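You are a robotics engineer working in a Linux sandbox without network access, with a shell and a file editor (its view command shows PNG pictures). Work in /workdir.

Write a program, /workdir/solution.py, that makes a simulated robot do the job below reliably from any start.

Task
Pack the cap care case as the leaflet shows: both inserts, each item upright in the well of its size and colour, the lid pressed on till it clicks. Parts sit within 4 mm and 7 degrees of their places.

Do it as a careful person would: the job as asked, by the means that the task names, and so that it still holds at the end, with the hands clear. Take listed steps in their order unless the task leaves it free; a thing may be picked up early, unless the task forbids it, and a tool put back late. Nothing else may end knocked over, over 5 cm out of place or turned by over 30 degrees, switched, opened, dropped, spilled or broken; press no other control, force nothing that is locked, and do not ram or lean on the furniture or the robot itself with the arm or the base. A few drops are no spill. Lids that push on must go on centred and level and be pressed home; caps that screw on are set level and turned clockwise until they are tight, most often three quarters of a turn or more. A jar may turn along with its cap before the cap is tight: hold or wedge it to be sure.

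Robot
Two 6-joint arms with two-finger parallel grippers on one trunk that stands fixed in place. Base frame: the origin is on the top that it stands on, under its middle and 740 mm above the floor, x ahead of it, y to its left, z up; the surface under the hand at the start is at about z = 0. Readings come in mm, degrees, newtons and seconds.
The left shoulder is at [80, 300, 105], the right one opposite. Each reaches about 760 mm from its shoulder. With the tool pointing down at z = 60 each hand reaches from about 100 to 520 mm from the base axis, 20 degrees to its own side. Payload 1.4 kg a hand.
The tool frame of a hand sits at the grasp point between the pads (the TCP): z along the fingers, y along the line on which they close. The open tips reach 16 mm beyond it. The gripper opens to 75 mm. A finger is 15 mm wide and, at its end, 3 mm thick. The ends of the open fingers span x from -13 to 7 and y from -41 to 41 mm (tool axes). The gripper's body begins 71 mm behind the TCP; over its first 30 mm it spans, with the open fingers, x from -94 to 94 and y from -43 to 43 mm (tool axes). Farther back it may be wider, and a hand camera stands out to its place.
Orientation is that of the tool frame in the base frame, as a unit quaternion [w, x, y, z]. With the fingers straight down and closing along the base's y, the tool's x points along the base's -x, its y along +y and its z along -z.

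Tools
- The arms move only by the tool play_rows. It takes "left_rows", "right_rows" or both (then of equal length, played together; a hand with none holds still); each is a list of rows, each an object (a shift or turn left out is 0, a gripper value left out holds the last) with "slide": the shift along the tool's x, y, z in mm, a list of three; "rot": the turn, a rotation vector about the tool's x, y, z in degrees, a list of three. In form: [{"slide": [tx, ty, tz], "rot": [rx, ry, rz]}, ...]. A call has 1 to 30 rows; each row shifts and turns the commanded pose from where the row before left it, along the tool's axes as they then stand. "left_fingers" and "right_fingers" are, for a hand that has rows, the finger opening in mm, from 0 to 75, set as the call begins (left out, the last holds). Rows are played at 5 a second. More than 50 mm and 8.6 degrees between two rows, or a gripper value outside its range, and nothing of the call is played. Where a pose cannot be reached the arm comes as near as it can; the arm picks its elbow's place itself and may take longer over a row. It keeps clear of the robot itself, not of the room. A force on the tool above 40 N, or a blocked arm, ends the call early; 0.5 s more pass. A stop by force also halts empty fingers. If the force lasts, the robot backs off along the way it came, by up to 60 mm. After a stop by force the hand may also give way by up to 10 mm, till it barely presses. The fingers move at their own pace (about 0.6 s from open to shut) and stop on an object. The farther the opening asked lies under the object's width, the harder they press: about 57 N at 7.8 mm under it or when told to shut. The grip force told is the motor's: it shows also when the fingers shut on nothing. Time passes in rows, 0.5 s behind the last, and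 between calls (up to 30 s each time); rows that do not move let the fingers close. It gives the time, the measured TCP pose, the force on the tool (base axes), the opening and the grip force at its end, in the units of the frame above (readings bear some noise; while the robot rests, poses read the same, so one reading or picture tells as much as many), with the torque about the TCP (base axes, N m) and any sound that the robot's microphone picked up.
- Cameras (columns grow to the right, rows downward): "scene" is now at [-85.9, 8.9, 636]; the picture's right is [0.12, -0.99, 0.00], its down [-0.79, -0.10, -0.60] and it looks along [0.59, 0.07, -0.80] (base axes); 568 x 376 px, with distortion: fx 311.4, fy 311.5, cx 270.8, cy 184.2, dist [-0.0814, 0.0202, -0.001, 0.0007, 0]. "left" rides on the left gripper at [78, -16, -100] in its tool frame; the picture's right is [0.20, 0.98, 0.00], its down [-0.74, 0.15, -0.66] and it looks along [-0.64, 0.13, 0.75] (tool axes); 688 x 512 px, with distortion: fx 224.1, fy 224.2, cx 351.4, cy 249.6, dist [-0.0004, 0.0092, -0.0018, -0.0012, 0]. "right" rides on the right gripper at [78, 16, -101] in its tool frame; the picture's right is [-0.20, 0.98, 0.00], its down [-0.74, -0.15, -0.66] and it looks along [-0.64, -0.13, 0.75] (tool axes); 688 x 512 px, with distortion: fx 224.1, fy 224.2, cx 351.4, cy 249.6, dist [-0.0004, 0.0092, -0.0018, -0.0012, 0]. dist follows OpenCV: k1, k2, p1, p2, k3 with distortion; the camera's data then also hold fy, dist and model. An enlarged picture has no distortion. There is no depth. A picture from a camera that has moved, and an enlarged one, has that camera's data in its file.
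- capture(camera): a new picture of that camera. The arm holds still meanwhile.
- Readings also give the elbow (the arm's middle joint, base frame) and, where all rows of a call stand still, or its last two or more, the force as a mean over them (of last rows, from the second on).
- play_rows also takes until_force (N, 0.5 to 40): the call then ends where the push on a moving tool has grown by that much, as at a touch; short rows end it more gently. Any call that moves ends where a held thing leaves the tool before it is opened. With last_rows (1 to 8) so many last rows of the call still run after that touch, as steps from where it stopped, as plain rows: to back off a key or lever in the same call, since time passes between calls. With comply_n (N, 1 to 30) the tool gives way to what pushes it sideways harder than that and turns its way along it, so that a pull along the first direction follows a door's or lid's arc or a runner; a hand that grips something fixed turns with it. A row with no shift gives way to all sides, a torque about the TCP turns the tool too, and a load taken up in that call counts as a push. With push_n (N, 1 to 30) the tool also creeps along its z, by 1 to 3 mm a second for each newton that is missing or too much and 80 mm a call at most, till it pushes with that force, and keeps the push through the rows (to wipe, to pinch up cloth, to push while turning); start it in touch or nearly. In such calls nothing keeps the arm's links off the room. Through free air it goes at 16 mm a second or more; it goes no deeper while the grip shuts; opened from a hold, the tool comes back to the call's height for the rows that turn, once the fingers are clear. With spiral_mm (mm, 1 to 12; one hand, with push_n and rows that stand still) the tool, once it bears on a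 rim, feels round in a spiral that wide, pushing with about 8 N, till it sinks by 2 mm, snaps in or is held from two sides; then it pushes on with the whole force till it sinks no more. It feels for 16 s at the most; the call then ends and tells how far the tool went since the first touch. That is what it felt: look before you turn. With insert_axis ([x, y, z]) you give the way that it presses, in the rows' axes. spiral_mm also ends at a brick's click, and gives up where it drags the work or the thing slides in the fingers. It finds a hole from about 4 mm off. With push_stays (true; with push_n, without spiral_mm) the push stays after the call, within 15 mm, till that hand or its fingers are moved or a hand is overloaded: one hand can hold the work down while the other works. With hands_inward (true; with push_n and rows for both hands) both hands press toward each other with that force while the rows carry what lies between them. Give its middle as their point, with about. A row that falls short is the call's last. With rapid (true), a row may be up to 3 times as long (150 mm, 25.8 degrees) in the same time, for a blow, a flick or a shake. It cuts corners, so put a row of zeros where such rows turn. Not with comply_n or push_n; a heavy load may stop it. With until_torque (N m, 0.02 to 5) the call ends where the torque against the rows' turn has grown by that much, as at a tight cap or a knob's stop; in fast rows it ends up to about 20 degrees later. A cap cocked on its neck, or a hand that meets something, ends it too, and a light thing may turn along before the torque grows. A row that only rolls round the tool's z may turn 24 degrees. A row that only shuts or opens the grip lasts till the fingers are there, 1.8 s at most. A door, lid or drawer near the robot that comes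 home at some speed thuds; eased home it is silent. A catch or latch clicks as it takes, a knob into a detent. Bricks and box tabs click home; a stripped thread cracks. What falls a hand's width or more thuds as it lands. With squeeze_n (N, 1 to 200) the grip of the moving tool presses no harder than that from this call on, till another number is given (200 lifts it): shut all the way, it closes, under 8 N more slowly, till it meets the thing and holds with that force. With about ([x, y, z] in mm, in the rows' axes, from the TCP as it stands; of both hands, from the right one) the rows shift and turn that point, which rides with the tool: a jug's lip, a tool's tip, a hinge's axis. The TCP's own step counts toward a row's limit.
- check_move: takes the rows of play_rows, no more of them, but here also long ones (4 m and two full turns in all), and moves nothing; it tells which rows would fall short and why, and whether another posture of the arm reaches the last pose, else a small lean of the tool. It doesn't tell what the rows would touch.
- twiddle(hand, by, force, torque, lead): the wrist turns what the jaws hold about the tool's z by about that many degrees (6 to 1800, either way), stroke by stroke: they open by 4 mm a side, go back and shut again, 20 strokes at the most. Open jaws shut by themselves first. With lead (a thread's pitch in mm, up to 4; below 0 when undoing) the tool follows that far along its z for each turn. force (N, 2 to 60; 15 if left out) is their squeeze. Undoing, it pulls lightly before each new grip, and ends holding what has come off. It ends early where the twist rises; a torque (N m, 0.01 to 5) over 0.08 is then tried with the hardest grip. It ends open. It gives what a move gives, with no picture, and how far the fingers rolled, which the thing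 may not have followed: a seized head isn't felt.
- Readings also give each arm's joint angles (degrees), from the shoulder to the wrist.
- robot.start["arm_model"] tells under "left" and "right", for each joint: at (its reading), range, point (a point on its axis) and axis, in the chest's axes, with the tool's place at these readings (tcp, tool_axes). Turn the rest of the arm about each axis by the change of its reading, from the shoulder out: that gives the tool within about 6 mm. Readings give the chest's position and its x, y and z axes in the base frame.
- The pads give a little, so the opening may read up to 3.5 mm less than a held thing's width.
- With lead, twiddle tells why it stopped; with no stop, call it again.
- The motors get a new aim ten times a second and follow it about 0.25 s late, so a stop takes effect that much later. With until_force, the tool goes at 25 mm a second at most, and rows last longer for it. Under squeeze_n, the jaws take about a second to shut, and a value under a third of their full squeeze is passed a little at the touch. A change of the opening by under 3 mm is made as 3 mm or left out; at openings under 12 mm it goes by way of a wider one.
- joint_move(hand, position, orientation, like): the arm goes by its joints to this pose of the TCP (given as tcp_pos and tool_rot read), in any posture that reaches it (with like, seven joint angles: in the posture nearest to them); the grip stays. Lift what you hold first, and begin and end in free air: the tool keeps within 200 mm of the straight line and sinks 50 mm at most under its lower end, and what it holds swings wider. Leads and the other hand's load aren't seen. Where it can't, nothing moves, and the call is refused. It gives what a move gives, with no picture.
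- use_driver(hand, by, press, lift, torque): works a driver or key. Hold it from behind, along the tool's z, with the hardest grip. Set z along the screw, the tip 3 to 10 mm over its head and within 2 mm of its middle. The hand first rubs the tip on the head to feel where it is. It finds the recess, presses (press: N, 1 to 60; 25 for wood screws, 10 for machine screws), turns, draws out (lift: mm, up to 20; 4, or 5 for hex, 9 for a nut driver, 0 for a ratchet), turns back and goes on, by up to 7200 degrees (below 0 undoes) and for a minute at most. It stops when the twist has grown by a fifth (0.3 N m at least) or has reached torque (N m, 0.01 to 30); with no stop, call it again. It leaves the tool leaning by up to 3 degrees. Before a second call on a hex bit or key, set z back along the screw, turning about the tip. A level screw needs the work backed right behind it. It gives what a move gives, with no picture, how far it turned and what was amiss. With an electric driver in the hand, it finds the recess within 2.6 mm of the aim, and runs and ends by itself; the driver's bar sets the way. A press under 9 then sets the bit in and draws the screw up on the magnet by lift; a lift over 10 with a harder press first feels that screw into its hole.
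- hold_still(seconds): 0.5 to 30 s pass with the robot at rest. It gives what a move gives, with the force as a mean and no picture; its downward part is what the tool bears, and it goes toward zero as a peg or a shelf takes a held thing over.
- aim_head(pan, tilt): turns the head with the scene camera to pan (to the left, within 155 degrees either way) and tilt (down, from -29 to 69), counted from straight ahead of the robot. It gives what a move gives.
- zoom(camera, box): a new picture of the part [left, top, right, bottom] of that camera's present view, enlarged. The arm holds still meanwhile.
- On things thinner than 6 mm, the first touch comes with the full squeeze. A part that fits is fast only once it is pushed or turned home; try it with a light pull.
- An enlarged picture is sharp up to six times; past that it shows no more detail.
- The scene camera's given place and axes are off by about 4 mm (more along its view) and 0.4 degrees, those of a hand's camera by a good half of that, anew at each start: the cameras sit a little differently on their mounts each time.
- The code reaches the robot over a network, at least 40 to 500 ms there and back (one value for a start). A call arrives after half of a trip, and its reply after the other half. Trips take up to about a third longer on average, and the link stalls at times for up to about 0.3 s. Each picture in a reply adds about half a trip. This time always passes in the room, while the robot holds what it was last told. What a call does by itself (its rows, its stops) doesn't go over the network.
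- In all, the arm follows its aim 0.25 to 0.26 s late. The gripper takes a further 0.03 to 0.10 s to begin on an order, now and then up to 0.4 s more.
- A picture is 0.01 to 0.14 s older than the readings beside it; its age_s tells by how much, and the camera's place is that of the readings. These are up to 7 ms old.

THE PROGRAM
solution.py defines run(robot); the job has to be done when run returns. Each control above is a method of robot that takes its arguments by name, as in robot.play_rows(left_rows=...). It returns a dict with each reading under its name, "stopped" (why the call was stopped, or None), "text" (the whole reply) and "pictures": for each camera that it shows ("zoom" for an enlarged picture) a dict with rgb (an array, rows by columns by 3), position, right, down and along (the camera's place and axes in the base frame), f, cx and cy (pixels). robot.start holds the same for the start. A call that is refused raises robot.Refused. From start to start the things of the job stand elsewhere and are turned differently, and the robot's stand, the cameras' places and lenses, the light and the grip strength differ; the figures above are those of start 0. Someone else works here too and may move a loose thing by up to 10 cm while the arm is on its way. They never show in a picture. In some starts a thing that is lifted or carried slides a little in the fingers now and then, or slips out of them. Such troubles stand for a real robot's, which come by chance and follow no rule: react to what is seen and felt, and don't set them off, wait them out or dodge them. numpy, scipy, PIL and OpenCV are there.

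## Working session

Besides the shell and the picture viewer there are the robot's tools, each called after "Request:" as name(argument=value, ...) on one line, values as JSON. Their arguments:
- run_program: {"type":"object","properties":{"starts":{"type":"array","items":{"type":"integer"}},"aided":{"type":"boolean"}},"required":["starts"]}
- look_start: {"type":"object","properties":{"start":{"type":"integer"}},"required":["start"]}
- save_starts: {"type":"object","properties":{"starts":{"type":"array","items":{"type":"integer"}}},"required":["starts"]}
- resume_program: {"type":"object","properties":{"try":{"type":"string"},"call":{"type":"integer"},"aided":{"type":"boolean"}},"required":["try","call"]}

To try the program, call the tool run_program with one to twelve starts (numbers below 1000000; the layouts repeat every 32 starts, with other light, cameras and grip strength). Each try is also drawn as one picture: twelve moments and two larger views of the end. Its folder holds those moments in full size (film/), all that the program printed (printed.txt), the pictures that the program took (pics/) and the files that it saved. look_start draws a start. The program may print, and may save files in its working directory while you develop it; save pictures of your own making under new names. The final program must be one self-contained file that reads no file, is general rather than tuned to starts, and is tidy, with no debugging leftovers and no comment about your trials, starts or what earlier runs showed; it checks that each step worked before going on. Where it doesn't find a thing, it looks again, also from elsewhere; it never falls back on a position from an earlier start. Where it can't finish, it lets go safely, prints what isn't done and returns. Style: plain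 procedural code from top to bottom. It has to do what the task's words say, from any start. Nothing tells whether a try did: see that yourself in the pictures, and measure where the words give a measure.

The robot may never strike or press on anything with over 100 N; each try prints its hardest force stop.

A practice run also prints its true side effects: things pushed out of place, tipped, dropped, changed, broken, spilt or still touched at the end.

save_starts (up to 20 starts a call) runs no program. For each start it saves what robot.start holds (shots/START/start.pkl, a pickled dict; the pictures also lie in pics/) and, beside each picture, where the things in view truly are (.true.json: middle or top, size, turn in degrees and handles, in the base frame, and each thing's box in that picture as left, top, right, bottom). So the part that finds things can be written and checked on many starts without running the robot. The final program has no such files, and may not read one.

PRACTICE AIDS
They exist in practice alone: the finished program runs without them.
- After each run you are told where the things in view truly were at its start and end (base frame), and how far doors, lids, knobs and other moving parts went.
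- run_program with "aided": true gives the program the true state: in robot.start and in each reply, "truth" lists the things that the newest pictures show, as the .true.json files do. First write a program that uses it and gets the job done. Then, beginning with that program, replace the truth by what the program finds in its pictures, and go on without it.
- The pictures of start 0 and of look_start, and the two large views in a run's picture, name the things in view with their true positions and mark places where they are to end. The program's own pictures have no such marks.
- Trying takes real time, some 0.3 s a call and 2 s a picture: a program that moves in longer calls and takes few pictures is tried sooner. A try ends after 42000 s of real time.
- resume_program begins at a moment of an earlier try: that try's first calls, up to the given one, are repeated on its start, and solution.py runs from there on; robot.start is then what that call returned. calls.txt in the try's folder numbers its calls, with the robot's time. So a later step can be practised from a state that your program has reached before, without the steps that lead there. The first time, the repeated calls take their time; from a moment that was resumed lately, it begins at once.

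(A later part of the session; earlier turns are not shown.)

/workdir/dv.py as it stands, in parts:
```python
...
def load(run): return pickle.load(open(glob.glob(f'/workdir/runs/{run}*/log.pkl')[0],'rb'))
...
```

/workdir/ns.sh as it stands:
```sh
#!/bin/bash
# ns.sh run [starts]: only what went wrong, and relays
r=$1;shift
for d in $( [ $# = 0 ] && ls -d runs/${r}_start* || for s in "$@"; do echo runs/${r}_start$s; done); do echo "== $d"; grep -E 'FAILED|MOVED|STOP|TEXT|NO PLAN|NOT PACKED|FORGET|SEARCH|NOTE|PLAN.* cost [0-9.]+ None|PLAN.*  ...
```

Request:
run_program(starts=[136,138,139,140,141,142,143,144,145,146,147,148], aided=true)

```text
start 136: the program ran to its end; ended at 850 s after 546 calls; force stops 0; side effects: none; picture: runs/047_start136/film.png
truly, at the start (base frame, mm): care case middle [358.0, -171.0, 16.0], turned -89.0 degrees; grey insert middle [532.0, -467.0, 21.0], turned -85.0 degrees; wash bottle middle [416.0, 38.0, 39.0], turned -43.0 degrees; rinse bottle middle [211.0, 53.0, 39.0], turned -28.0 degrees; proofer bottle middle [100.0, 79.0, 39.0], turned 151.0 degrees; wax jar middle [179.0, -95.0, 22.0], turned 48.0 degrees; paste jar middle [320.0, 249.0, 22.0], turned -123.0 degrees; balm jar middle [183.0, 147.0, 22.0], turned -120.0 degrees; green insert middle [529.0, -647.0, 21.0], turned -94.0 degrees; red fabric pen middle [336.0, -398.0, 44.0], turned -76.0 degrees; black fabric pen middle [347.0, -442.0, 44.0], turned -76.0 degrees; purple fabric pen middle [358.0, -485.0, 44.0], turned -76.0 degrees; teal fabric pen middle [369.0, -529.0, 44.0], turned -76.0 degrees; suede eraser middle [208.0, -302.0, 22.0], turned -69.0 degrees; sweatband tape middle [153.0, -595.0, 21.0], turned 79.0 degrees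; felt brush middle [359.0, -666.0, 22.0], turned -109.0 degrees
truly, at the end (base frame, mm): care case middle [358.0, -171.0, 16.0], turned -89.0 degrees; grey insert middle [357.0, -96.0, 27.0], turned -89.0 degrees; wash bottle middle [295.0, -55.0, 45.0], turned -72.0 degrees; rinse bottle middle [356.0, -54.0, 45.0], turned -57.0 degrees; proofer bottle middle [416.0, -54.0, 45.0], turned 92.0 degrees; wax jar middle [297.0, -139.0, 28.0], turned 19.0 degrees; paste jar middle [359.0, -139.0, 28.0], turned -167.0 degrees; balm jar middle [419.0, -138.0, 28.0], turned -179.0 degrees; green insert middle [359.0, -246.0, 27.0], turned -89.0 degrees; red fabric pen middle [289.0, -196.0, 46.0], turned -30.0 degrees; black fabric pen middle [334.0, -195.0, 46.0], turned -29.0 degrees; purple fabric pen middle [380.0, -194.0, 46.0], turned -30.0 degrees; teal fabric pen middle [426.0, -194.0, 46.0], turned -30.0 degrees; suede eraser middle [298.0, -247.0, 28.0], turned 91.0 degrees; sweatband tape middle [420.0, -244.0, 27.0], turned 169.0 degrees; felt brush middle [300.0, -298.0, 28.0], turned -89.0 degrees
missing []
The case is packed and its lid has clicked home.
546

start 138: the program ran to its end; ended at 1059 s after 638 calls; force stops 0; side effects: none; picture: runs/047_start138/film.png
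truly, at the start (base frame, mm): care case middle [377.0, 152.0, 16.0], turned 103.0 degrees; grey insert middle [565.0, -138.0, 21.0], turned -89.0 degrees; wash bottle middle [139.0, 95.0, 39.0], turned -80.0 degrees; rinse bottle middle [434.0, 375.0, 39.0], turned 35.0 degrees; proofer bottle middle [253.0, 533.0, 39.0], turned -20.0 degrees; wax jar middle [142.0, 157.0, 22.0], turned 70.0 degrees; paste jar middle [189.0, 337.0, 22.0], turned 92.0 degrees; balm jar middle [354.0, 518.0, 22.0], turned -67.0 degrees; green insert middle [546.0, -335.0, 21.0], turned -83.0 degrees; red fabric pen middle [292.0, -119.0, 44.0], turned -73.0 degrees; black fabric pen middle [305.0, -162.0, 44.0], turned -73.0 degrees; purple fabric pen middle [319.0, -205.0, 44.0], turned -73.0 degrees; teal fabric pen middle [332.0, -248.0, 44.0], turned -73.0 degrees; suede eraser middle [192.0, 61.0, 22.0], turned 63.0 degrees; sweatband tape middle [140.0, -17.0, 21.0], turned -163.0 degrees; felt brush middle [227.0, -243.0, 22.0], turned -180.0 degrees
truly, at the end (base frame, mm): care case middle [378.0, 153.0, 16.0], turned 103.0 degrees; grey insert middle [394.0, 81.0, 27.0], turned 103.0 degrees; wash bottle middle [462.0, 54.0, 45.0], turned -53.0 degrees; rinse bottle middle [402.0, 40.0, 45.0], turned -12.0 degrees; proofer bottle middle [344.0, 26.0, 45.0], turned -111.0 degrees; wax jar middle [443.0, 136.0, 28.0], turned 68.0 degrees; paste jar middle [384.0, 122.0, 28.0], turned 0.0 degrees; balm jar middle [325.0, 108.0, 28.0], turned -130.0 degrees; green insert middle [360.0, 226.0, 27.0], turned 103.0 degrees; red fabric pen middle [438.0, 192.0, 46.0], turned -30.0 degrees; black fabric pen middle [393.0, 182.0, 46.0], turned -30.0 degrees; purple fabric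 pen middle [350.0, 172.0, 46.0], turned -31.0 degrees; teal fabric pen middle [305.0, 162.0, 46.0], turned -29.0 degrees; suede eraser middle [420.0, 239.0, 28.0], turned 102.0 degrees; sweatband tape middle [301.0, 214.0, 27.0], turned -106.0 degrees; felt brush middle [410.0, 291.0, 28.0], turned -77.0 degrees
missing []
The case is packed and its lid has clicked home.
638

start 139: the program ran to its end; ended at 846 s after 517 calls; force stops 0; side effects: none; picture: runs/047_start139/film.png
truly, at the start (base frame, mm): care case middle [394.0, -119.0, 16.0], turned -88.0 degrees; grey insert middle [503.0, -468.0, 21.0], turned -93.0 degrees; wash bottle middle [230.0, 21.0, 39.0], turned 127.0 degrees; rinse bottle middle [156.0, -107.0, 39.0], turned -88.0 degrees; proofer bottle middle [257.0, 190.0, 39.0], turned -171.0 degrees; wax jar middle [251.0, -92.0, 22.0], turned -176.0 degrees; paste jar middle [196.0, -171.0, 22.0], turned 142.0 degrees; balm jar middle [158.0, 114.0, 22.0], turned -142.0 degrees; green insert middle [574.0, -654.0, 21.0], turned 77.0 degrees; red fabric pen middle [281.0, -425.0, 44.0], turned -74.0 degrees; black fabric pen middle [293.0, -468.0, 44.0], turned -74.0 degrees; purple fabric pen middle [306.0, -511.0, 44.0], turned -74.0 degrees; teal fabric pen middle [318.0, -555.0, 44.0], turned -74.0 degrees; suede eraser middle [353.0, -610.0, 22.0], turned -78.0 degrees; sweatband tape middle [64.0, -489.0, 21.0], turned 26.0 degrees; felt brush middle [187.0, -271.0, 22.0], turned -77.0 degrees
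truly, at the end (base frame, mm): care case middle [394.0, -119.0, 16.0], turned -88.0 degrees; grey insert middle [392.0, -44.0, 27.0], turned -88.0 degrees; wash bottle middle [330.0, -3.0, 45.0], turned 144.0 degrees; rinse bottle middle [390.0, -1.0, 45.0], turned -57.0 degrees; proofer bottle middle [453.0, 1.0, 45.0], turned 175.0 degrees; wax jar middle [332.0, -87.0, 28.0], turned -175.0 degrees; paste jar middle [394.0, -87.0, 28.0], turned 173.0 degrees; balm jar middle [454.0, -85.0, 28.0], turned 159.0 degrees; green insert middle [395.0, -193.0, 27.0], turned -89.0 degrees; red fabric pen middle [281.0, -425.0, 44.0], turned -74.0 degrees; black fabric pen middle [293.0, -468.0, 44.0], turned -74.0 degrees; purple fabric pen middle [306.0, -511.0, 44.0], turned -74.0 degrees; teal fabric pen middle [318.0, -555.0, 44.0], turned -74.0 degrees; suede eraser middle [334.0, -193.0, 28.0], turned -89.0 degrees; sweatband tape middle [104.0, -505.0, 21.0], turned -15.0 degrees; felt brush middle [336.0, -246.0, 28.0], turned -89.0 degrees
missing []
Not done: sweatband tape, teal fabric pen, purple fabric pen, black fabric pen, red fabric pen, closing the lid
517

start 140: the program ran to its end; ended at 952 s after 632 calls; force stops 0; side effects: none; picture: runs/047_start140/film.png
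truly, at the start (base frame, mm): care case middle [307.0, -255.0, 16.0], turned 93.0 degrees; grey insert middle [514.0, -582.0, 21.0], turned -88.0 degrees; wash bottle middle [287.0, -47.0, 39.0], turned -46.0 degrees; rinse bottle middle [100.0, -95.0, 39.0], turned 26.0 degrees; proofer bottle middle [374.0, 61.0, 39.0], turned 169.0 degrees; wax jar middle [268.0, 44.0, 22.0], turned 29.0 degrees; paste jar middle [109.0, -12.0, 22.0], turned 172.0 degrees; balm jar middle [219.0, 209.0, 22.0], turned -166.0 degrees; green insert middle [509.0, -756.0, 21.0], turned -90.0 degrees; red fabric pen middle [365.0, -518.0, 44.0], turned -87.0 degrees; black fabric pen middle [367.0, -563.0, 44.0], turned -87.0 degrees; purple fabric pen middle [369.0, -608.0, 44.0], turned -87.0 degrees; teal fabric pen middle [372.0, -653.0, 44.0], turned -87.0 degrees; suede eraser middle [195.0, -681.0, 22.0], turned 140.0 degrees; sweatband tape middle [137.0, -446.0, 21.0], turned -33.0 degrees; felt brush middle [284.0, -513.0, 22.0], turned 147.0 degrees
truly, at the end (base frame, mm): care case middle [307.0, -255.0, 16.0], turned 93.0 degrees; grey insert middle [310.0, -330.0, 27.0], turned 93.0 degrees; wash bottle middle [373.0, -370.0, 45.0], turned -104.0 degrees; rinse bottle middle [312.0, -372.0, 45.0], turned -76.0 degrees; proofer bottle middle [251.0, -375.0, 45.0], turned 97.0 degrees; wax jar middle [370.0, -285.0, 28.0], turned -28.0 degrees; paste jar middle [309.0, -288.0, 28.0], turned 129.0 degrees; balm jar middle [247.0, -290.0, 28.0], turned 107.0 degrees; green insert middle [303.0, -180.0, 27.0], turned 93.0 degrees; red fabric pen middle [373.0, -228.0, 46.0], turned -40.0 degrees; black fabric pen middle [328.0, -229.0, 46.0], turned -39.0 degrees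; purple fabric pen middle [283.0, -232.0, 46.0], turned -26.0 degrees; teal fabric pen middle [237.0, -233.0, 46.0], turned -25.0 degrees; suede eraser middle [363.0, -176.0, 28.0], turned -87.0 degrees; sweatband tape middle [243.0, -182.0, 27.0], turned 72.0 degrees; felt brush middle [363.0, -126.0, 28.0], turned -87.0 degrees
missing []
The case is packed and its lid has clicked home.
632

start 141: the program ran to its end; ended at 1062 s after 621 calls; force stops 0; side effects: none; picture: runs/047_start141/film.png
truly, at the start (base frame, mm): care case middle [294.0, -183.0, 16.0], turned 1.0 degrees; grey insert middle [510.0, -475.0, 21.0], turned -90.0 degrees; wash bottle middle [108.0, 62.0, 39.0], turned -42.0 degrees; rinse bottle middle [284.0, -29.0, 39.0], turned -115.0 degrees; proofer bottle middle [321.0, 160.0, 39.0], turned -22.0 degrees; wax jar middle [223.0, 190.0, 22.0], turned -11.0 degrees; paste jar middle [373.0, 308.0, 22.0], turned 24.0 degrees; balm jar middle [111.0, -10.0, 22.0], turned 80.0 degrees; green insert middle [590.0, -660.0, 21.0], turned 85.0 degrees; red fabric pen middle [380.0, -419.0, 44.0], turned -94.0 degrees; black fabric pen middle [377.0, -463.0, 44.0], turned -94.0 degrees; purple fabric pen middle [374.0, -508.0, 44.0], turned -94.0 degrees; teal fabric pen middle [371.0, -553.0, 44.0], turned -94.0 degrees; suede eraser middle [306.0, -389.0, 22.0], turned 122.0 degrees; sweatband tape middle [404.0, -337.0, 21.0], turned -6.0 degrees; felt brush middle [467.0, -339.0, 22.0], turned 47.0 degrees
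truly, at the end (base frame, mm): care case middle [294.0, -183.0, 16.0], turned 1.0 degrees; grey insert middle [219.0, -184.0, 27.0], turned 1.0 degrees; wash bottle middle [179.0, -246.0, 45.0], turned -131.0 degrees; rinse bottle middle [176.0, -184.0, 45.0], turned -143.0 degrees; proofer bottle middle [176.0, -123.0, 45.0], turned -65.0 degrees; wax jar middle [263.0, -244.0, 28.0], turned -35.0 degrees; paste jar middle [261.0, -183.0, 28.0], turned -20.0 degrees; balm jar middle [260.0, -121.0, 28.0], turned 51.0 degrees; green insert middle [368.0, -181.0, 27.0], turned 1.0 degrees; red fabric pen middle [317.0, -250.0, 46.0], turned -63.0 degrees; black fabric pen middle [317.0, -204.0, 46.0], turned -49.0 degrees; purple fabric pen middle [316.0, -158.0, 46.0], turned -33.0 degrees; teal fabric pen middle [316.0, -113.0, 46.0], turned -18.0 degrees; suede eraser middle [369.0, -243.0, 28.0], turned -179.0 degrees; sweatband tape middle [368.0, -119.0, 27.0], turned 36.0 degrees; felt brush middle [421.0, -242.0, 28.0], turned 1.0 degrees
missing []
The case is packed and its lid has clicked home.
621

start 142: the program ran to its end; ended at 1222 s after 681 calls; force stops 0; side effects: none; picture: runs/047_start142/film.png
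truly, at the start (base frame, mm): care case middle [368.0, -175.0, 16.0], turned -99.0 degrees; grey insert middle [545.0, -449.0, 21.0], turned -101.0 degrees; wash bottle middle [304.0, 109.0, 39.0], turned 39.0 degrees; rinse bottle middle [193.0, -28.0, 39.0], turned -18.0 degrees; proofer bottle middle [288.0, 226.0, 39.0], turned 155.0 degrees; wax jar middle [355.0, 234.0, 22.0], turned 45.0 degrees; paste jar middle [183.0, 118.0, 22.0], turned 69.0 degrees; balm jar middle [81.0, -135.0, 22.0], turned -92.0 degrees; green insert middle [465.0, -652.0, 21.0], turned 89.0 degrees; red fabric pen middle [373.0, -396.0, 44.0], turned -92.0 degrees; black fabric pen middle [372.0, -441.0, 44.0], turned -92.0 degrees; purple fabric pen middle [370.0, -486.0, 44.0], turned -92.0 degrees; teal fabric pen middle [368.0, -531.0, 44.0], turned -92.0 degrees; suede eraser middle [255.0, -461.0, 22.0], turned 96.0 degrees; sweatband tape middle [206.0, -351.0, 21.0], turned -81.0 degrees; felt brush middle [129.0, -207.0, 22.0], turned 27.0 degrees
truly, at the end (base frame, mm): care case middle [368.0, -175.0, 16.0], turned -99.0 degrees; grey insert middle [380.0, -102.0, 27.0], turned -100.0 degrees; wash bottle middle [328.0, -51.0, 45.0], turned 30.0 degrees; rinse bottle middle [388.0, -60.0, 45.0], turned -42.0 degrees; proofer bottle middle [447.0, -71.0, 45.0], turned 130.0 degrees; wax jar middle [313.0, -133.0, 28.0], turned 6.0 degrees; paste jar middle [374.0, -144.0, 28.0], turned 45.0 degrees; balm jar middle [434.0, -153.0, 28.0], turned -146.0 degrees; green insert middle [356.0, -249.0, 27.0], turned -99.0 degrees; red fabric pen middle [296.0, -188.0, 46.0], turned -59.0 degrees; black fabric pen middle [340.0, -195.0, 46.0], turned -57.0 degrees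; purple fabric pen middle [386.0, -203.0, 46.0], turned -42.0 degrees; teal fabric pen middle [431.0, -210.0, 46.0], turned -42.0 degrees; suede eraser middle [296.0, -238.0, 28.0], turned 81.0 degrees; sweatband tape middle [417.0, -259.0, 27.0], turned -31.0 degrees; felt brush middle [288.0, -290.0, 28.0], turned -99.0 degrees
missing []
The case is packed and its lid has clicked home.
681

start 143: the program ran to its end; ended at 871 s after 520 calls; force stops 0; side effects: none; picture: runs/047_start143/film.png
truly, at the start (base frame, mm): care case middle [366.0, -166.0, 16.0], turned -90.0 degrees; grey insert middle [511.0, -468.0, 21.0], turned -86.0 degrees; wash bottle middle [76.0, 95.0, 39.0], turned -133.0 degrees; rinse bottle middle [118.0, -18.0, 39.0], turned 119.0 degrees; proofer bottle middle [352.0, 106.0, 39.0], turned -114.0 degrees; wax jar middle [152.0, 54.0, 22.0], turned -4.0 degrees; paste jar middle [282.0, 237.0, 22.0], turned 94.0 degrees; balm jar middle [194.0, 266.0, 22.0], turned -118.0 degrees; green insert middle [613.0, -654.0, 21.0], turned -93.0 degrees; red fabric pen middle [338.0, -363.0, 44.0], turned -86.0 degrees; black fabric pen middle [341.0, -408.0, 44.0], turned -86.0 degrees; purple fabric pen middle [344.0, -453.0, 44.0], turned -86.0 degrees; teal fabric pen middle [346.0, -498.0, 44.0], turned -86.0 degrees; suede eraser middle [154.0, -77.0, 22.0], turned 85.0 degrees; sweatband tape middle [131.0, -428.0, 21.0], turned -154.0 degrees; felt brush middle [212.0, -156.0, 22.0], turned 20.0 degrees
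truly, at the end (base frame, mm): care case middle [366.0, -166.0, 16.0], turned -89.0 degrees; grey insert middle [366.0, -91.0, 27.0], turned -90.0 degrees; wash bottle middle [305.0, -49.0, 45.0], turned -102.0 degrees; rinse bottle middle [365.0, -50.0, 45.0], turned 89.0 degrees; proofer bottle middle [426.0, -49.0, 45.0], turned -113.0 degrees; wax jar middle [305.0, -133.0, 28.0], turned -49.0 degrees; paste jar middle [365.0, -132.0, 28.0], turned 49.0 degrees; balm jar middle [428.0, -132.0, 28.0], turned -162.0 degrees; green insert middle [367.0, -240.0, 27.0], turned -90.0 degrees; red fabric pen middle [298.0, -190.0, 46.0], turned -41.0 degrees; black fabric pen middle [343.0, -190.0, 46.0], turned -41.0 degrees; purple fabric pen middle [388.0, -188.0, 46.0], turned -41.0 degrees; teal fabric pen middle [434.0, -189.0, 46.0], turned -41.0 degrees; suede eraser middle [305.0, -241.0, 28.0], turned 90.0 degrees; sweatband tape middle [428.0, -240.0, 27.0], turned -48.0 degrees; felt brush middle [307.0, -292.0, 28.0], turned -89.0 degrees
missing []
The case is packed and its lid has clicked home.
520

start 144: the program ran to its end; ended at 1009 s after 623 calls; force stops 0; side effects: none; picture: runs/047_start144/film.png
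truly, at the start (base frame, mm): care case middle [335.0, 140.0, 16.0], turned -90.0 degrees; grey insert middle [572.0, -134.0, 21.0], turned -93.0 degrees; wash bottle middle [302.0, 482.0, 39.0], turned 51.0 degrees; rinse bottle middle [256.0, 612.0, 39.0], turned -57.0 degrees; proofer bottle middle [483.0, 180.0, 39.0], turned -69.0 degrees; wax jar middle [290.0, 352.0, 22.0], turned -32.0 degrees; paste jar middle [455.0, 367.0, 22.0], turned 117.0 degrees; balm jar middle [214.0, 347.0, 22.0], turned 70.0 degrees; green insert middle [613.0, -331.0, 21.0], turned 77.0 degrees; red fabric pen middle [273.0, -106.0, 44.0], turned -67.0 degrees; black fabric pen middle [290.0, -147.0, 44.0], turned -67.0 degrees; purple fabric pen middle [307.0, -189.0, 44.0], turned -67.0 degrees; teal fabric pen middle [325.0, -231.0, 44.0], turned -67.0 degrees; suede eraser middle [177.0, -296.0, 22.0], turned -154.0 degrees; sweatband tape middle [125.0, 134.0, 21.0], turned 77.0 degrees; felt brush middle [117.0, -90.0, 22.0], turned -168.0 degrees
truly, at the end (base frame, mm): care case middle [335.0, 140.0, 16.0], turned -90.0 degrees; grey insert middle [335.0, 214.0, 27.0], turned -90.0 degrees; wash bottle middle [272.0, 257.0, 45.0], turned 7.0 degrees; rinse bottle middle [333.0, 256.0, 45.0], turned -117.0 degrees; proofer bottle middle [395.0, 257.0, 45.0], turned -53.0 degrees; wax jar middle [273.0, 172.0, 28.0], turned -76.0 degrees; paste jar middle [336.0, 172.0, 28.0], turned 55.0 degrees; balm jar middle [396.0, 172.0, 28.0], turned 11.0 degrees; green insert middle [335.0, 65.0, 27.0], turned -90.0 degrees; red fabric pen middle [265.0, 115.0, 46.0], turned -52.0 degrees; black fabric pen middle [311.0, 116.0, 46.0], turned -38.0 degrees; purple fabric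 pen middle [357.0, 116.0, 46.0], turned -38.0 degrees; teal fabric pen middle [404.0, 117.0, 46.0], turned -37.0 degrees; suede eraser middle [273.0, 64.0, 28.0], turned -89.0 degrees; sweatband tape middle [396.0, 65.0, 27.0], turned 107.0 degrees; felt brush middle [275.0, 14.0, 28.0], turned -90.0 degrees
missing []
The case is packed and its lid has clicked home.
623

start 145: the program ran to its end; ended at 1120 s after 677 calls; force stops 0; side effects: none; picture: runs/047_start145/film.png
truly, at the start (base frame, mm): care case middle [335.0, -160.0, 16.0], turned -90.0 degrees; grey insert middle [542.0, -482.0, 21.0], turned -91.0 degrees; wash bottle middle [488.0, -170.0, 39.0], turned -142.0 degrees; rinse bottle middle [195.0, 0.0, 39.0], turned -174.0 degrees; proofer bottle middle [292.0, 331.0, 39.0], turned 88.0 degrees; wax jar middle [432.0, 36.0, 22.0], turned -98.0 degrees; paste jar middle [179.0, 257.0, 22.0], turned -84.0 degrees; balm jar middle [264.0, 151.0, 22.0], turned -78.0 degrees; green insert middle [527.0, -652.0, 21.0], turned -89.0 degrees; red fabric pen middle [307.0, -427.0, 44.0], turned -70.0 degrees; black fabric pen middle [322.0, -470.0, 44.0], turned -70.0 degrees; purple fabric pen middle [338.0, -512.0, 44.0], turned -70.0 degrees; teal fabric pen middle [353.0, -554.0, 44.0], turned -70.0 degrees; suede eraser middle [366.0, -363.0, 22.0], turned -50.0 degrees; sweatband tape middle [204.0, -419.0, 21.0], turned 99.0 degrees; felt brush middle [239.0, -558.0, 22.0], turned -148.0 degrees
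truly, at the end (base frame, mm): care case middle [335.0, -160.0, 16.0], turned -90.0 degrees; grey insert middle [334.0, -86.0, 27.0], turned -90.0 degrees; wash bottle middle [272.0, -44.0, 45.0], turned -112.0 degrees; rinse bottle middle [333.0, -44.0, 45.0], turned 171.0 degrees; proofer bottle middle [396.0, -45.0, 45.0], turned 28.0 degrees; wax jar middle [273.0, -128.0, 28.0], turned -112.0 degrees; paste jar middle [334.0, -129.0, 28.0], turned -159.0 degrees; balm jar middle [394.0, -128.0, 28.0], turned -136.0 degrees; green insert middle [335.0, -234.0, 27.0], turned -90.0 degrees; red fabric pen middle [265.0, -184.0, 46.0], turned -10.0 degrees; black fabric pen middle [311.0, -184.0, 46.0], turned -25.0 degrees; purple fabric pen middle [357.0, -183.0, 46.0], turned -25.0 degrees; teal fabric pen middle [403.0, -183.0, 46.0], turned -10.0 degrees; suede eraser middle [273.0, -233.0, 28.0], turned -90.0 degrees; sweatband tape middle [397.0, -235.0, 27.0], turned 144.0 degrees; felt brush middle [275.0, -285.0, 28.0], turned -90.0 degrees
missing []
The case is packed and its lid has clicked home.
677

start 146: the program ran to its end; ended at 1117 s after 616 calls; force stops 0; side effects: none; picture: runs/047_start146/film.png
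truly, at the start (base frame, mm): care case middle [320.0, 135.0, 16.0], turned -94.0 degrees; grey insert middle [602.0, -175.0, 21.0], turned 87.0 degrees; wash bottle middle [261.0, 398.0, 39.0], turned 36.0 degrees; rinse bottle middle [386.0, 344.0, 39.0], turned -85.0 degrees; proofer bottle middle [257.0, 499.0, 39.0], turned 124.0 degrees; wax jar middle [483.0, 107.0, 22.0], turned 69.0 degrees; paste jar middle [79.0, 465.0, 22.0], turned 114.0 degrees; balm jar middle [177.0, 532.0, 22.0], turned 128.0 degrees; green insert middle [510.0, -350.0, 21.0], turned -90.0 degrees; red fabric pen middle [296.0, -115.0, 44.0], turned -78.0 degrees; black fabric pen middle [305.0, -159.0, 44.0], turned -78.0 degrees; purple fabric pen middle [314.0, -203.0, 44.0], turned -78.0 degrees; teal fabric pen middle [324.0, -247.0, 44.0], turned -78.0 degrees; suede eraser middle [406.0, -78.0, 22.0], turned 85.0 degrees; sweatband tape middle [133.0, -96.0, 21.0], turned -59.0 degrees; felt brush middle [424.0, -203.0, 22.0], turned -27.0 degrees
truly, at the end (base frame, mm): care case middle [320.0, 135.0, 16.0], turned -94.0 degrees; grey insert middle [325.0, 210.0, 27.0], turned -94.0 degrees; wash bottle middle [266.0, 254.0, 45.0], turned 3.0 degrees; rinse bottle middle [328.0, 252.0, 45.0], turned -103.0 degrees; proofer bottle middle [388.0, 248.0, 45.0], turned 75.0 degrees; wax jar middle [262.0, 172.0, 28.0], turned 50.0 degrees; paste jar middle [324.0, 168.0, 28.0], turned -40.0 degrees; balm jar middle [384.0, 164.0, 28.0], turned 50.0 degrees; green insert middle [315.0, 61.0, 27.0], turned -93.0 degrees; red fabric pen middle [296.0, -115.0, 44.0], turned -78.0 degrees; black fabric pen middle [305.0, -159.0, 44.0], turned -78.0 degrees; purple fabric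 pen middle [342.0, 110.0, 46.0], turned -55.0 degrees; teal fabric pen middle [386.0, 108.0, 46.0], turned -37.0 degrees; suede eraser middle [254.0, 65.0, 28.0], turned 86.0 degrees; sweatband tape middle [377.0, 57.0, 27.0], turned -3.0 degrees; felt brush middle [251.0, 13.0, 28.0], turned -94.0 degrees
missing []
Not done: black fabric pen, red fabric pen, closing the lid
616

start 147: the program ran to its end; ended at 804 s after 517 calls; force stops 0; side effects: none; picture: runs/047_start147/film.png
truly, at the start (base frame, mm): care case middle [243.0, 54.0, 16.0], turned 157.0 degrees; grey insert middle [526.0, -278.0, 21.0], turned -96.0 degrees; wash bottle middle [376.0, 242.0, 39.0], turned -73.0 degrees; rinse bottle middle [226.0, 355.0, 39.0], turned -116.0 degrees; proofer bottle middle [500.0, 216.0, 39.0], turned -108.0 degrees; wax jar middle [331.0, 395.0, 22.0], turned 62.0 degrees; paste jar middle [249.0, 265.0, 22.0], turned -9.0 degrees; balm jar middle [162.0, 299.0, 22.0], turned -132.0 degrees; green insert middle [487.0, -455.0, 21.0], turned -91.0 degrees; red fabric pen middle [366.0, -190.0, 44.0], turned -97.0 degrees; black fabric pen middle [360.0, -234.0, 44.0], turned -97.0 degrees; purple fabric pen middle [354.0, -279.0, 44.0], turned -97.0 degrees; teal fabric pen middle [348.0, -324.0, 44.0], turned -97.0 degrees; suede eraser middle [484.0, 14.0, 22.0], turned 172.0 degrees; sweatband tape middle [269.0, -170.0, 21.0], turned -122.0 degrees; felt brush middle [207.0, -153.0, 22.0], turned 167.0 degrees
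truly, at the end (base frame, mm): care case middle [243.0, 54.0, 16.0], turned 157.0 degrees; grey insert middle [311.0, 25.0, 27.0], turned 157.0 degrees; wash bottle middle [374.0, 65.0, 45.0], turned -96.0 degrees; rinse bottle middle [349.0, 9.0, 45.0], turned 161.0 degrees; proofer bottle middle [326.0, -47.0, 45.0], turned -161.0 degrees; wax jar middle [296.0, 99.0, 28.0], turned -37.0 degrees; paste jar middle [272.0, 43.0, 28.0], turned -47.0 degrees; balm jar middle [249.0, -14.0, 28.0], turned 54.0 degrees; green insert middle [174.0, 83.0, 27.0], turned 157.0 degrees; red fabric pen middle [249.0, 125.0, 46.0], turned -46.0 degrees; black fabric pen middle [231.0, 83.0, 46.0], turned -46.0 degrees; purple fabric pen middle [212.0, 42.0, 46.0], turned -31.0 degrees; teal fabric pen middle [194.0, 0.0, 46.0], turned -30.0 degrees; suede eraser middle [198.0, 138.0, 28.0], turned 157.0 degrees; sweatband tape middle [150.0, 27.0, 27.0], turned -85.0 degrees; felt brush middle [151.0, 161.0, 28.0], turned 157.0 degrees
missing []
The case is packed and its lid has clicked home.
517

start 148: the program ran to its end; ended at 893 s after 575 calls; force stops 0; side effects: none; picture: runs/047_start148/film.png
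truly, at the start (base frame, mm): care case middle [317.0, -187.0, 16.0], turned -92.0 degrees; grey insert middle [497.0, -476.0, 21.0], turned -92.0 degrees; wash bottle middle [148.0, 175.0, 39.0], turned 135.0 degrees; rinse bottle middle [296.0, 64.0, 39.0], turned -79.0 degrees; proofer bottle middle [214.0, 181.0, 39.0], turned 59.0 degrees; wax jar middle [483.0, -238.0, 22.0], turned 132.0 degrees; paste jar middle [158.0, 103.0, 22.0], turned -80.0 degrees; balm jar middle [417.0, 25.0, 22.0], turned 108.0 degrees; green insert middle [499.0, -639.0, 21.0], turned -90.0 degrees; red fabric pen middle [318.0, -429.0, 44.0], turned -98.0 degrees; black fabric pen middle [312.0, -474.0, 44.0], turned -98.0 degrees; purple fabric pen middle [305.0, -518.0, 44.0], turned -98.0 degrees; teal fabric pen middle [299.0, -563.0, 44.0], turned -98.0 degrees; suede eraser middle [286.0, -649.0, 22.0], turned -154.0 degrees; sweatband tape middle [157.0, -462.0, 21.0], turned -127.0 degrees; felt brush middle [108.0, -589.0, 22.0], turned 88.0 degrees
truly, at the end (base frame, mm): care case middle [317.0, -187.0, 16.0], turned -92.0 degrees; grey insert middle [318.0, -112.0, 27.0], turned -92.0 degrees; wash bottle middle [258.0, -68.0, 45.0], turned 104.0 degrees; rinse bottle middle [318.0, -69.0, 45.0], turned -81.0 degrees; proofer bottle middle [380.0, -71.0, 45.0], turned 12.0 degrees; wax jar middle [256.0, -152.0, 28.0], turned 161.0 degrees; paste jar middle [316.0, -153.0, 28.0], turned -81.0 degrees; balm jar middle [377.0, -156.0, 28.0], turned 77.0 degrees; green insert middle [314.0, -262.0, 27.0], turned -92.0 degrees; red fabric pen middle [246.0, -209.0, 46.0], turned -40.0 degrees; black fabric pen middle [292.0, -210.0, 46.0], turned -55.0 degrees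; purple fabric pen middle [339.0, -211.0, 46.0], turned -40.0 degrees; teal fabric pen middle [383.0, -213.0, 46.0], turned -39.0 degrees; suede eraser middle [252.0, -259.0, 28.0], turned -91.0 degrees; sweatband tape middle [376.0, -264.0, 27.0], turned -69.0 degrees; felt brush middle [251.0, -312.0, 28.0], turned 88.0 degrees
missing []
The case is packed and its lid has clicked home.
575
```

```bash
cd /workdir; H=45 W=170 ./ns.sh 047 139; H=30 W=170 ./ns.sh 047 146
```

```text
== runs/047_start139
[111] PLAN green insert right tilt 50 lean 0 w 12 cost 4.3  [ 70. -600. 0.] 2s ([574, -654, 21], 77, 0) [ 572.6 -655.6 0.1]
[285] CHECK FAILED scene sweatband tape 0.38/0.8 0.37/0.8 
[285] FORGET sweatband tape ([64, -489, 21], 26, 0)
[285] TAKE FAILED 45.7 ([156, -107, 39], -88, 0) [-19.3 56.9 -59.9 -3.6 1.3 -4. ]
[314] SEARCH sweatband tape 44s ([64, -489, 21], 26, 0) (array([685.6, 83.7, 20. ]), 90)
[395] PLAN felt brush right tilt -22 lean 0 w 22 cost 2.6  [ -10. -480. -0.] 2s ([187, -271, 22], -77, 0) [ 186.2 -271.2 -0.1]
[407] MOVED sweatband tape [64, -489, 21] 26 -> [39, -490, 20] 79 tilt 90
[435] MOVED sweatband tape [39, -491, 20] 79 -> [104, -505, 21] -15 tilt 0
[448] NO PLAN sweatband tape ([104, -505, 21], -15, 0) [685.5 104.7 20. ]
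[448] FORGET sweatband tape ([104, -505, 21], -15, 0)
[458] SEARCH sweatband tape 9s ([104, -505, 21], -15, 0) (array([685.4, 83.9, 20. ]), 90)
[458] NO PLAN sweatband tape ([104, -505, 21], -15, 0) [685.1 104.9 20. ]
[458] NOTE let_go []
[458] NOT PACKED sweatband tape ([104, -505, 21], -15, 0)
[508] NO PLAN sweatband tape ([104, -505, 21], -15, 0) [685.1 104.9 20. ]
[508] FORGET sweatband tape ([104, -505, 21], -15, 0)
[517] SEARCH sweatband tape 9s ([104, -505, 21], -15, 0) (array([685.6, 83.7, 20. ]), 90)
[517] NO PLAN sweatband tape ([104, -505, 21], -15, 0) [685.5 104.7 20. ]
[517] NOTE let_go []
[517] NOT PACKED sweatband tape ([104, -505, 21], -15, 0)
== runs/047_start146
[67] PLAN grey insert right tilt 31 lean 0 w 12 cost 0.6  [130. 40. 0.] 2s ([602, -175, 21], 87, 0) [ 601.3 -176. 0.1]
[133] CHECK FAILED right green insert 0.31/0.8 0.25/0.8 
[133] FORGET green insert ([448, -344, 21], -90, 0)
[133] TAKE FAILED 27.5 ([448, -344, 21], -90, 0) 
[136] SEARCH green insert 0s ([448, -344, 21], -90, 0) (array([ 446.3, -344.6, 21. ]), 0)
[173] CHECK FAILED scene proofer bottle 0.28/0.4 0.28/0.4 
[173] FORGET proofer bottle ([257, 499, 39], 124, 0)
[173] TAKE FAILED 54.6 ([177, 532, 22], 128, 0) [ -7.8 -3.1 -44.8 0.3 -0.5 0.3]
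[176] SEARCH proofer bottle 8s ([257, 499, 39], 124, 0) (array([256.6, 497.9, 38.8]), 0)
[181] CHECK FAILED scene proofer bottle 0.23/0.3 0.25/0.3 
[181] FORGET proofer bottle ([257, 499, 39], 124, 0)
[181] TAKE FAILED 54.6 ([177, 532, 22], 128, 0) [ -5.4 -1.5 -47.5 0.2 -0.4 0.2]
[184] SEARCH proofer bottle 8s ([257, 499, 39], 124, 0) (array([256.6, 497.9, 38.8]), 0)
[427] PLAN lint refill left tilt 44 lean 0 w 34 cost 4.6  [ 70. -120. 0.] 5s  [ 133.2 -248.5 0.1]
[446] CHECK FAILED scene lint refill - - 
[450] CHECK FAILED scene lint refill - - 
[535] TRAVEL FAILED right [ 0. -35. 80. 20. 90. 0.] [ 9.7 -6.8 25.2 58.5 97.3 -5. ]
[535] TRAVEL FAILED left [28.6 20.8 81.3 74.1 86.7 8.5] [ -1.6 -34.9 79.8 19.9 88.5 0.8]
[535] TAKE FAILED 50 ([341, 110, 46], -37, 0) [ 65.4 128.4 -551.1 -18.7 -111.7 -10.1]
[560] STOP stopped in row 17 (right hand): the arm was blocked; the commanded pose is now the measured one
[560] TRAVEL FAILED right [ 30.2 -5.1 110.6 55.8 88.7 1.6] [23.5 46.3 27.1 76.1 91.7 -3.4]
[560] TAKE FAILED 29.9 ([305, -159, 44], -78, 0) [-243.8 -69.9 -38. 5.8 -10.9 1.5]
[561] TEXT right hand out of reach, approached as far as the arm can: row 1 (row 1: joint 3, 4 at its end (1 is at the shoulder); short by 5 mm and 1 degrees)
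[561] TRAVEL FAILED right [ 30.4 -4.9 110.4 56.3 92.9 16.2] [23.6 46.3 27.1 76.1 91.7 -3.4]
[561] TAKE FAILED 29.9 ([305, -159, 44], -78, 0) [-253.9 -9.4 -35. 0.2 -11.5 -12.4]
[562] TEXT right hand out of reach, approached as far as the arm can: row 1 (row 1: joint 3, 4 at its end (1 is at the shoulder); short by 6 mm and 1 degrees)
[562] TRAVEL FAILED right [ 30. -4.9 110.4 56.3 84.6 -13. ] [23.6 46.8 26.2 76.7 91.7 -3.4]
[562] TAKE FAILED 29.9 ([305, -159, 44], -78, 0) [-219.2 -125.4 -44.9 11.2 -10.1 15.5]
[563] TEXT right hand out of reach, approached as far as the arm can: row 1 (row 1: joint 3, 4 at its end (1 is at the shoulder); short by 6 mm and 1 degrees)
[563] TRAVEL FAILED right [ 30.6 -4.4 109.8 58. 96.7 31. ] [23.6 46.7 26.4 76.6 91.7 -3.4]
```

```bash
cd /workdir && awk -F'[][]' '$2>=518 && $2<=566' runs/047_start146/notes.txt | sed -E 's/\.0([],) ])/\1/g; s/ +/ /g' | cut -c1-190 | head -70; cat > t.py <<'EOF'
from rr import *
d='runs/047_start146'
log=pickle.load(open(d+'/log.pkl','rb'))
for n in list(range(528,540))+list(range(552,563)):
    k,kw,r=log[n]
    if k=='play_rows':
        h='left' if 'left_rows' in kw else 'right'
        print(n,h,len(kw[h+'_rows']),r.get(h+'_tcp_pos'),np.delete(r.get(h+'_joint angles'),2),r.get(h+'_ft_force'),r.get('stopped'))
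EOF
python3 t.py | cut -c1-200
```

```text
[518] check right purple fabric pen 0.92/0.7 [ 0.3 -0.1 -0.2 -0.1 -0.1 0. ] cam 0.0
[518] check right green insert 0.86/0.3 [-0.1 -0. 0. 0. 0. 0. ] cam 3.7
[519] glide to 25 [-0.2 -5.8 35. -0.1 -0.3 -0.2] -> [-0. 2.1 23. -0.3 0.5 -0.2] [3.7, 4.8, 2.3]
[520] check right purple fabric pen 0.92/0.6 [ 0.1 -0. -0.1 -0. 0.1 -0. ] cam 0.0
[520] check right green insert 0.88/0.3 [-0. -0. 0. 0. -0. 0.] cam 2.0
[521] glide to 25 [-0.8 0.5 21.3 -0.2 0.7 -0.1] -> [ 1. 2.3 28.2 0.1 -0.3 0. ] [3, 5, 1.7]
[522] check right purple fabric pen 0.95/0.6 [ 0. -0. -0.1 -0. -0. -0. ] cam 0.0
[522] check right green insert 0.89/0.3 [-0. 0. -0. 0. -0. -0.] cam 0.5
[523] glide to 25 [-0.4 2.1 26.1 0.2 0.1 0.1] -> [ 0.1 2.4 24.4 -0.1 -0.1 0.1] [4.7, 6.8, 3.8]
[524] check right purple fabric pen 0.93/0.6 [ 0. -0. -0. -0. 0. -0.] cam 0.0
[524] check right green insert 0.89/0.3 [ 0. -0. 0. 0. -0. -0.] cam 0.7
[525] glide to 25 [-0.1 1.4 23.1 0. 0. 0.1] -> [-0.2 0.5 25.5 -0.2 0.2 0. ] [1.1, 2.8, 1]
[526] check right purple fabric pen 0.93/0.6 [ 0. -0. -0. -0. -0. -0.] cam 0.0
[526] check right green insert 0.90/0.3 [-0. 0. -0. 0. -0. -0.] cam 1.1
[527] glide to 25 [-1.1 0.8 24.6 -0. 0.3 0.1] -> [-0.3 1.1 26.2 -0.3 -0.1 0.1] [5.4, 7.3, 1.7]
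[528] check right purple fabric pen 0.94/0.6 [ 0. -0. -0. -0. 0. -0.] cam 0.0
[528] check right green insert 0.87/0.3 [ 0. 0. -0. 0. -0. -0.] cam 0.5
[529] glide to 14 [-0.3 0.3 25.5 -0. 0. 0.1] -> [ 1.5 0.1 15.1 -0.2 -0.2 -0.1] [5.2, 9.4, 2.3]
[530] glide to 9 [ 1.5 0.1 15.1 -0.2 -0.2 -0.1] -> [-0. -0.2 9.8 -0.2 -0.2 -0.1] [0.1, -0.7, 0.4]
[531] glide to -1 [-0. -0.2 9.8 -0.2 -0.2 -0.1] -> [ 1. -0.2 -0.7 -0. -0.3 -0. ] [2.3, 5.6, 1.1]
[533] glide err [-15.4 -0.7 -3.6 -0.2 -3.9 -0. ]
[534] check right purple fabric pen 0.35/0.8 0.64/0.7 [ 4.5 2.7 -0.2 0. 3.3 0. ] cam 0.6
[534] put ([341, 110, 46], -37, 0) [342.2 114.5 5.9]
[534] PLAN purple fabric pen left tilt 8 lean 0 w 14 cost 0 green insert [-50.5 22.8 -0. ] 1s ([341, 110, 46], -37, 0) [342.2 114.5 5.9]
[535] TRAVEL FAILED right [ 0. -35. 80. 20. 90. 0.] [ 9.7 -6.8 25.2 58.5 97.3 -5. ]
[535] TRAVEL FAILED left [28.6 20.8 81.3 74.1 86.7 8.5] [ -1.6 -34.9 79.8 19.9 88.5 0.8]
[535] TAKE FAILED 50 ([341, 110, 46], -37, 0) [ 65.4 128.4 -551.1 -18.7 -111.7 -10.1]
[535] PLAN purple fabric pen left tilt 8 lean 0 w 14 cost 0.1 green insert [-50.5 22.8 -0. ] 1s ([341, 110, 46], -37, 0) [342.2 114.5 5.9]
[538] doubt 2.6
[540] check left purple fabric pen 0.93/0.8 [-5.7 -2.8 0.9 -0. -3. 1.9] cam 0.8
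[541] glide err [ 1.7 -0.8 3. 0.1 0.5 0.2]
[542] glide err [ 0.1 0.6 0.5 -0.3 0. -0.4]
[543] glide err [-0.7 -1.2 -2.1 0. -0.4 0.2]
[544] check left purple fabric pen 0.94/0.7 [ 0.4 -0.4 -1. -0. -0.1 0.2] cam 1.1
[545] glide err [-0.1 -1.5 -2.1 -0.1 -0.3 -0.1]
[547] glide err [ 1.1 0.9 4.3 -0.1 0.2 -0.1]
[548] check left purple fabric pen 0.98/0.6 [-0.8 0.3 -0.8 -0.2 0.4 -0.2] cam 0.0
[548] take 12.9 ([340, 110, 75], -38, 1) [ 0.4 0.1 -0.9 -0.5 0.1 0. ]
[548] doubt 1.6
[550] check left purple fabric pen 0.97/0.6 [ 0. -0. -0. -0. 0. 0.] cam 0.0
[550] check left green insert 0.90/0.3 [ 0.1 -0.1 0. -0. -0. 0. ] cam 1.5
[551] glide to 25 [ 3.9 -0.5 35.4 -0.1 -0.2 0.1] -> [-2.4 0.1 24.5 0.2 0.1 -0.2] [-2.1, 1.7, 0.1]
[552] check left purple fabric pen 0.98/0.6 [ 0. 0. -0. 0. 0. -0.] cam 0.0
[552] check left green insert 0.89/0.3 [ 0. -0. 0. -0. 0. 0.] cam 0.6
[553] glide to 14 [-0.1 -0.2 24.8 0.1 -0.1 -0.2] -> [-1.8 -0. 15.6 0. -0. -0.1] [1, 0.3, 0.5]
[554] glide to 9 [-1.8 -0. 15.6 0. -0. -0.1] -> [-1.6 0. 10.2 -0.1 0. 0. ] [0.4, -0.3, 0.4]
[555] glide to -1 [-1.6 0. 10.2 -0.1 0. 0. ] -> [-0.1 -0.7 -0.9 -0.1 0. 0.1] [-0.5, -0.9, 2.2]
[557] glide err [ 0.4 -0.7 4.6 0.2 0.5 -0. ]
[558] check left purple fabric pen 0.93/0.7 [ 0.3 -0.4 -0.1 -0. -0. -0. ] cam 1.1
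[558] put ([342, 110, 46], -55, 0) [341. 109.2 6. ]
[558] PACKED purple fabric pen ([342, 110, 46], -55, 0)
[558] snap
[558] PLAN black fabric pen right tilt 16 lean 0 w 14 cost 0.1 green insert [-50.5 -22.8 0. ] 1s ([305, -159, 44], -78, 0) [ 304.5 -160. 4.1]
[560] STOP stopped in row 17 (right hand): the arm was blocked; the commanded pose is now the measured one
[560] TRAVEL FAILED right [ 30.2 -5.1 110.6 55.8 88.7 1.6] [23.5 46.3 27.1 76.1 91.7 -3.4]
[560] TAKE FAILED 29.9 ([305, -159, 44], -78, 0) [-243.8 -69.9 -38. 5.8 -10.9 1.5]
[560] PLAN black fabric pen right tilt 16 lean 0 w 14 cost 0.1 green insert [-50.5 -22.8 0. ] 1s ([305, -159, 44], -78, 0) [ 304.5 -160. 4.1]
[561] TEXT right hand out of reach, approached as far as the arm can: row 1 (row 1: joint 3, 4 at its end (1 is at the shoulder); short by 5 mm and 1 degrees)
[561] TRAVEL FAILED right [ 30.4 -4.9 110.4 56.3 92.9 16.2] [23.6 46.3 27.1 76.1 91.7 -3.4]
[561] TAKE FAILED 29.9 ([305, -159, 44], -78, 0) [-253.9 -9.4 -35. 0.2 -11.5 -12.4]
[561] PLAN black fabric pen right tilt 16 lean 0 w 14 cost 0.1 green insert [-50.5 -22.8 0. ] 1s ([305, -159, 44], -78, 0) [ 304.5 -160. 4.1]
[562] TEXT right hand out of reach, approached as far as the arm can: row 1 (row 1: joint 3, 4 at its end (1 is at the shoulder); short by 6 mm and 1 degrees)
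[562] TRAVEL FAILED right [ 30. -4.9 110.4 56.3 84.6 -13. ] [23.6 46.8 26.2 76.7 91.7 -3.4]
[562] TAKE FAILED 29.9 ([305, -159, 44], -78, 0) [-219.2 -125.4 -44.9 11.2 -10.1 15.5]
[562] PLAN black fabric pen right tilt 16 lean 0 w 14 cost 0.2 green insert [-50.5 -22.8 0. ] 1s ([305, -159, 44], -78, 0) [ 304.5 -160. 4.1]
[563] TEXT right hand out of reach, approached as far as the arm can: row 1 (row 1: joint 3, 4 at its end (1 is at the shoulder); short by 6 mm and 1 degrees)
[563] TRAVEL FAILED right [ 30.6 -4.4 109.8 58. 96.7 31. ] [23.6 46.7 26.4 76.6 91.7 -3.4]
[563] TAKE FAILED 29.9 ([305, -159, 44], -78, 0) [-248.5 51.6 -36.4 -5.3 -11.8 -26.4]
[563] PLAN black fabric pen right tilt 16 lean 0 w 14 cost 0.2 green insert [-50.5 -22.8 0. ] 1s ([305, -159, 44], -78, 0) [ 304.5 -160. 4.1]
[564] TEXT right hand out of reach, approached as far as the arm can: row 1 (row 1: joint 3, 4 at its end (1 is at the shoulder); short by 6 mm and 1 degrees)
529 right 5 [334.3, 121.5, 97.8] [56.3 50.4 38.1 72.6 88.6  2. ] [5.2, 9.4, 2.3] None
530 right 3 [333.3, 120.2, 92.3] [56.3 49.1 41.8 70.3 88.4  1.9] [0.1, -0.7, 0.4] None
531 right 4 [334.0, 120.9, 81.8] [56.2 48.4 45.6 67.1 88.4  1.9] [2.3, 5.6, 1.1] None
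532 right 1 [334.0, 120.8, 81.1] [56.2 48.3 46.  66.8 88.3  1.9] [0.9, 1.4, 0.3] None
533 right 6 [342.6, 131.3, 129.8] [56.  55.3 21.9 79.9 88.1  1.8] [-2.8, -4.8, -2.3] None
535 right 23 [312.2, -282.0, 629.7] [ 9.7  4.5  2.1 70.3 97.3 -5. ] [0.8, 0.2, 4.1] None
536 left 20 [364.3, 125.6, 133.4] [28.1 18.1 80.8 71.3 85.  -5.1] [-5.2, 2.8, -3.2] None
539 left 4 [351.6, 123.0, 117.6] [29.3 21.1 80.7 74.  84.5 -5.6] [-4.8, 3.3, -2.7] None
553 left 5 [343.2, 113.8, 93.3] [ 33.8  19.6  88.   67.5  86.7 -16.5] [1.0, 0.3, 0.5] None
554 left 3 [343.4, 114.2, 87.9] [ 33.7  19.6  89.2  66.2  86.7 -16.5] [0.4, -0.3, 0.4] None
555 left 4 [345.1, 114.3, 76.7] [ 33.6  20.3  90.9  63.9  86.7 -16.7] [-0.5, -0.9, 2.2] None
556 left 1 [345.6, 114.8, 75.4] [ 33.4  20.3  91.1  63.7  86.5 -16.7] [0.1, -0.4, -0.1] None
557 left 6 [345.1, 114.3, 110.9] [ 33.5  20.3  83.1  72.2  86.5 -16.7] [-0.4, 0.3, -0.6] None
559 left 21 [295.2, 302.9, 602.0] [ -1.3 -34.3  78.4  21.   89.3   0.4] [0.2, -1.8, -1.8] None
560 right 17 [532.7, -102.2, 185.6] [23.6 59.3  0.5 89.8 91.7 -3.4] [-3.2, -2.8, -3.7] stopped in row 17 (right hand): the arm was blocked; the commanded pose is now the measured one
561 right 11 [532.7, -102.0, 185.5] [23.6 59.3  0.5 89.8 91.7 -3.4] [-3.7, -1.9, -3.7] None
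562 right 11 [532.7, -102.0, 185.5] [23.6 59.3  0.5 89.8 91.7 -3.4] [-3.6, -1.3, -2.9] None
```

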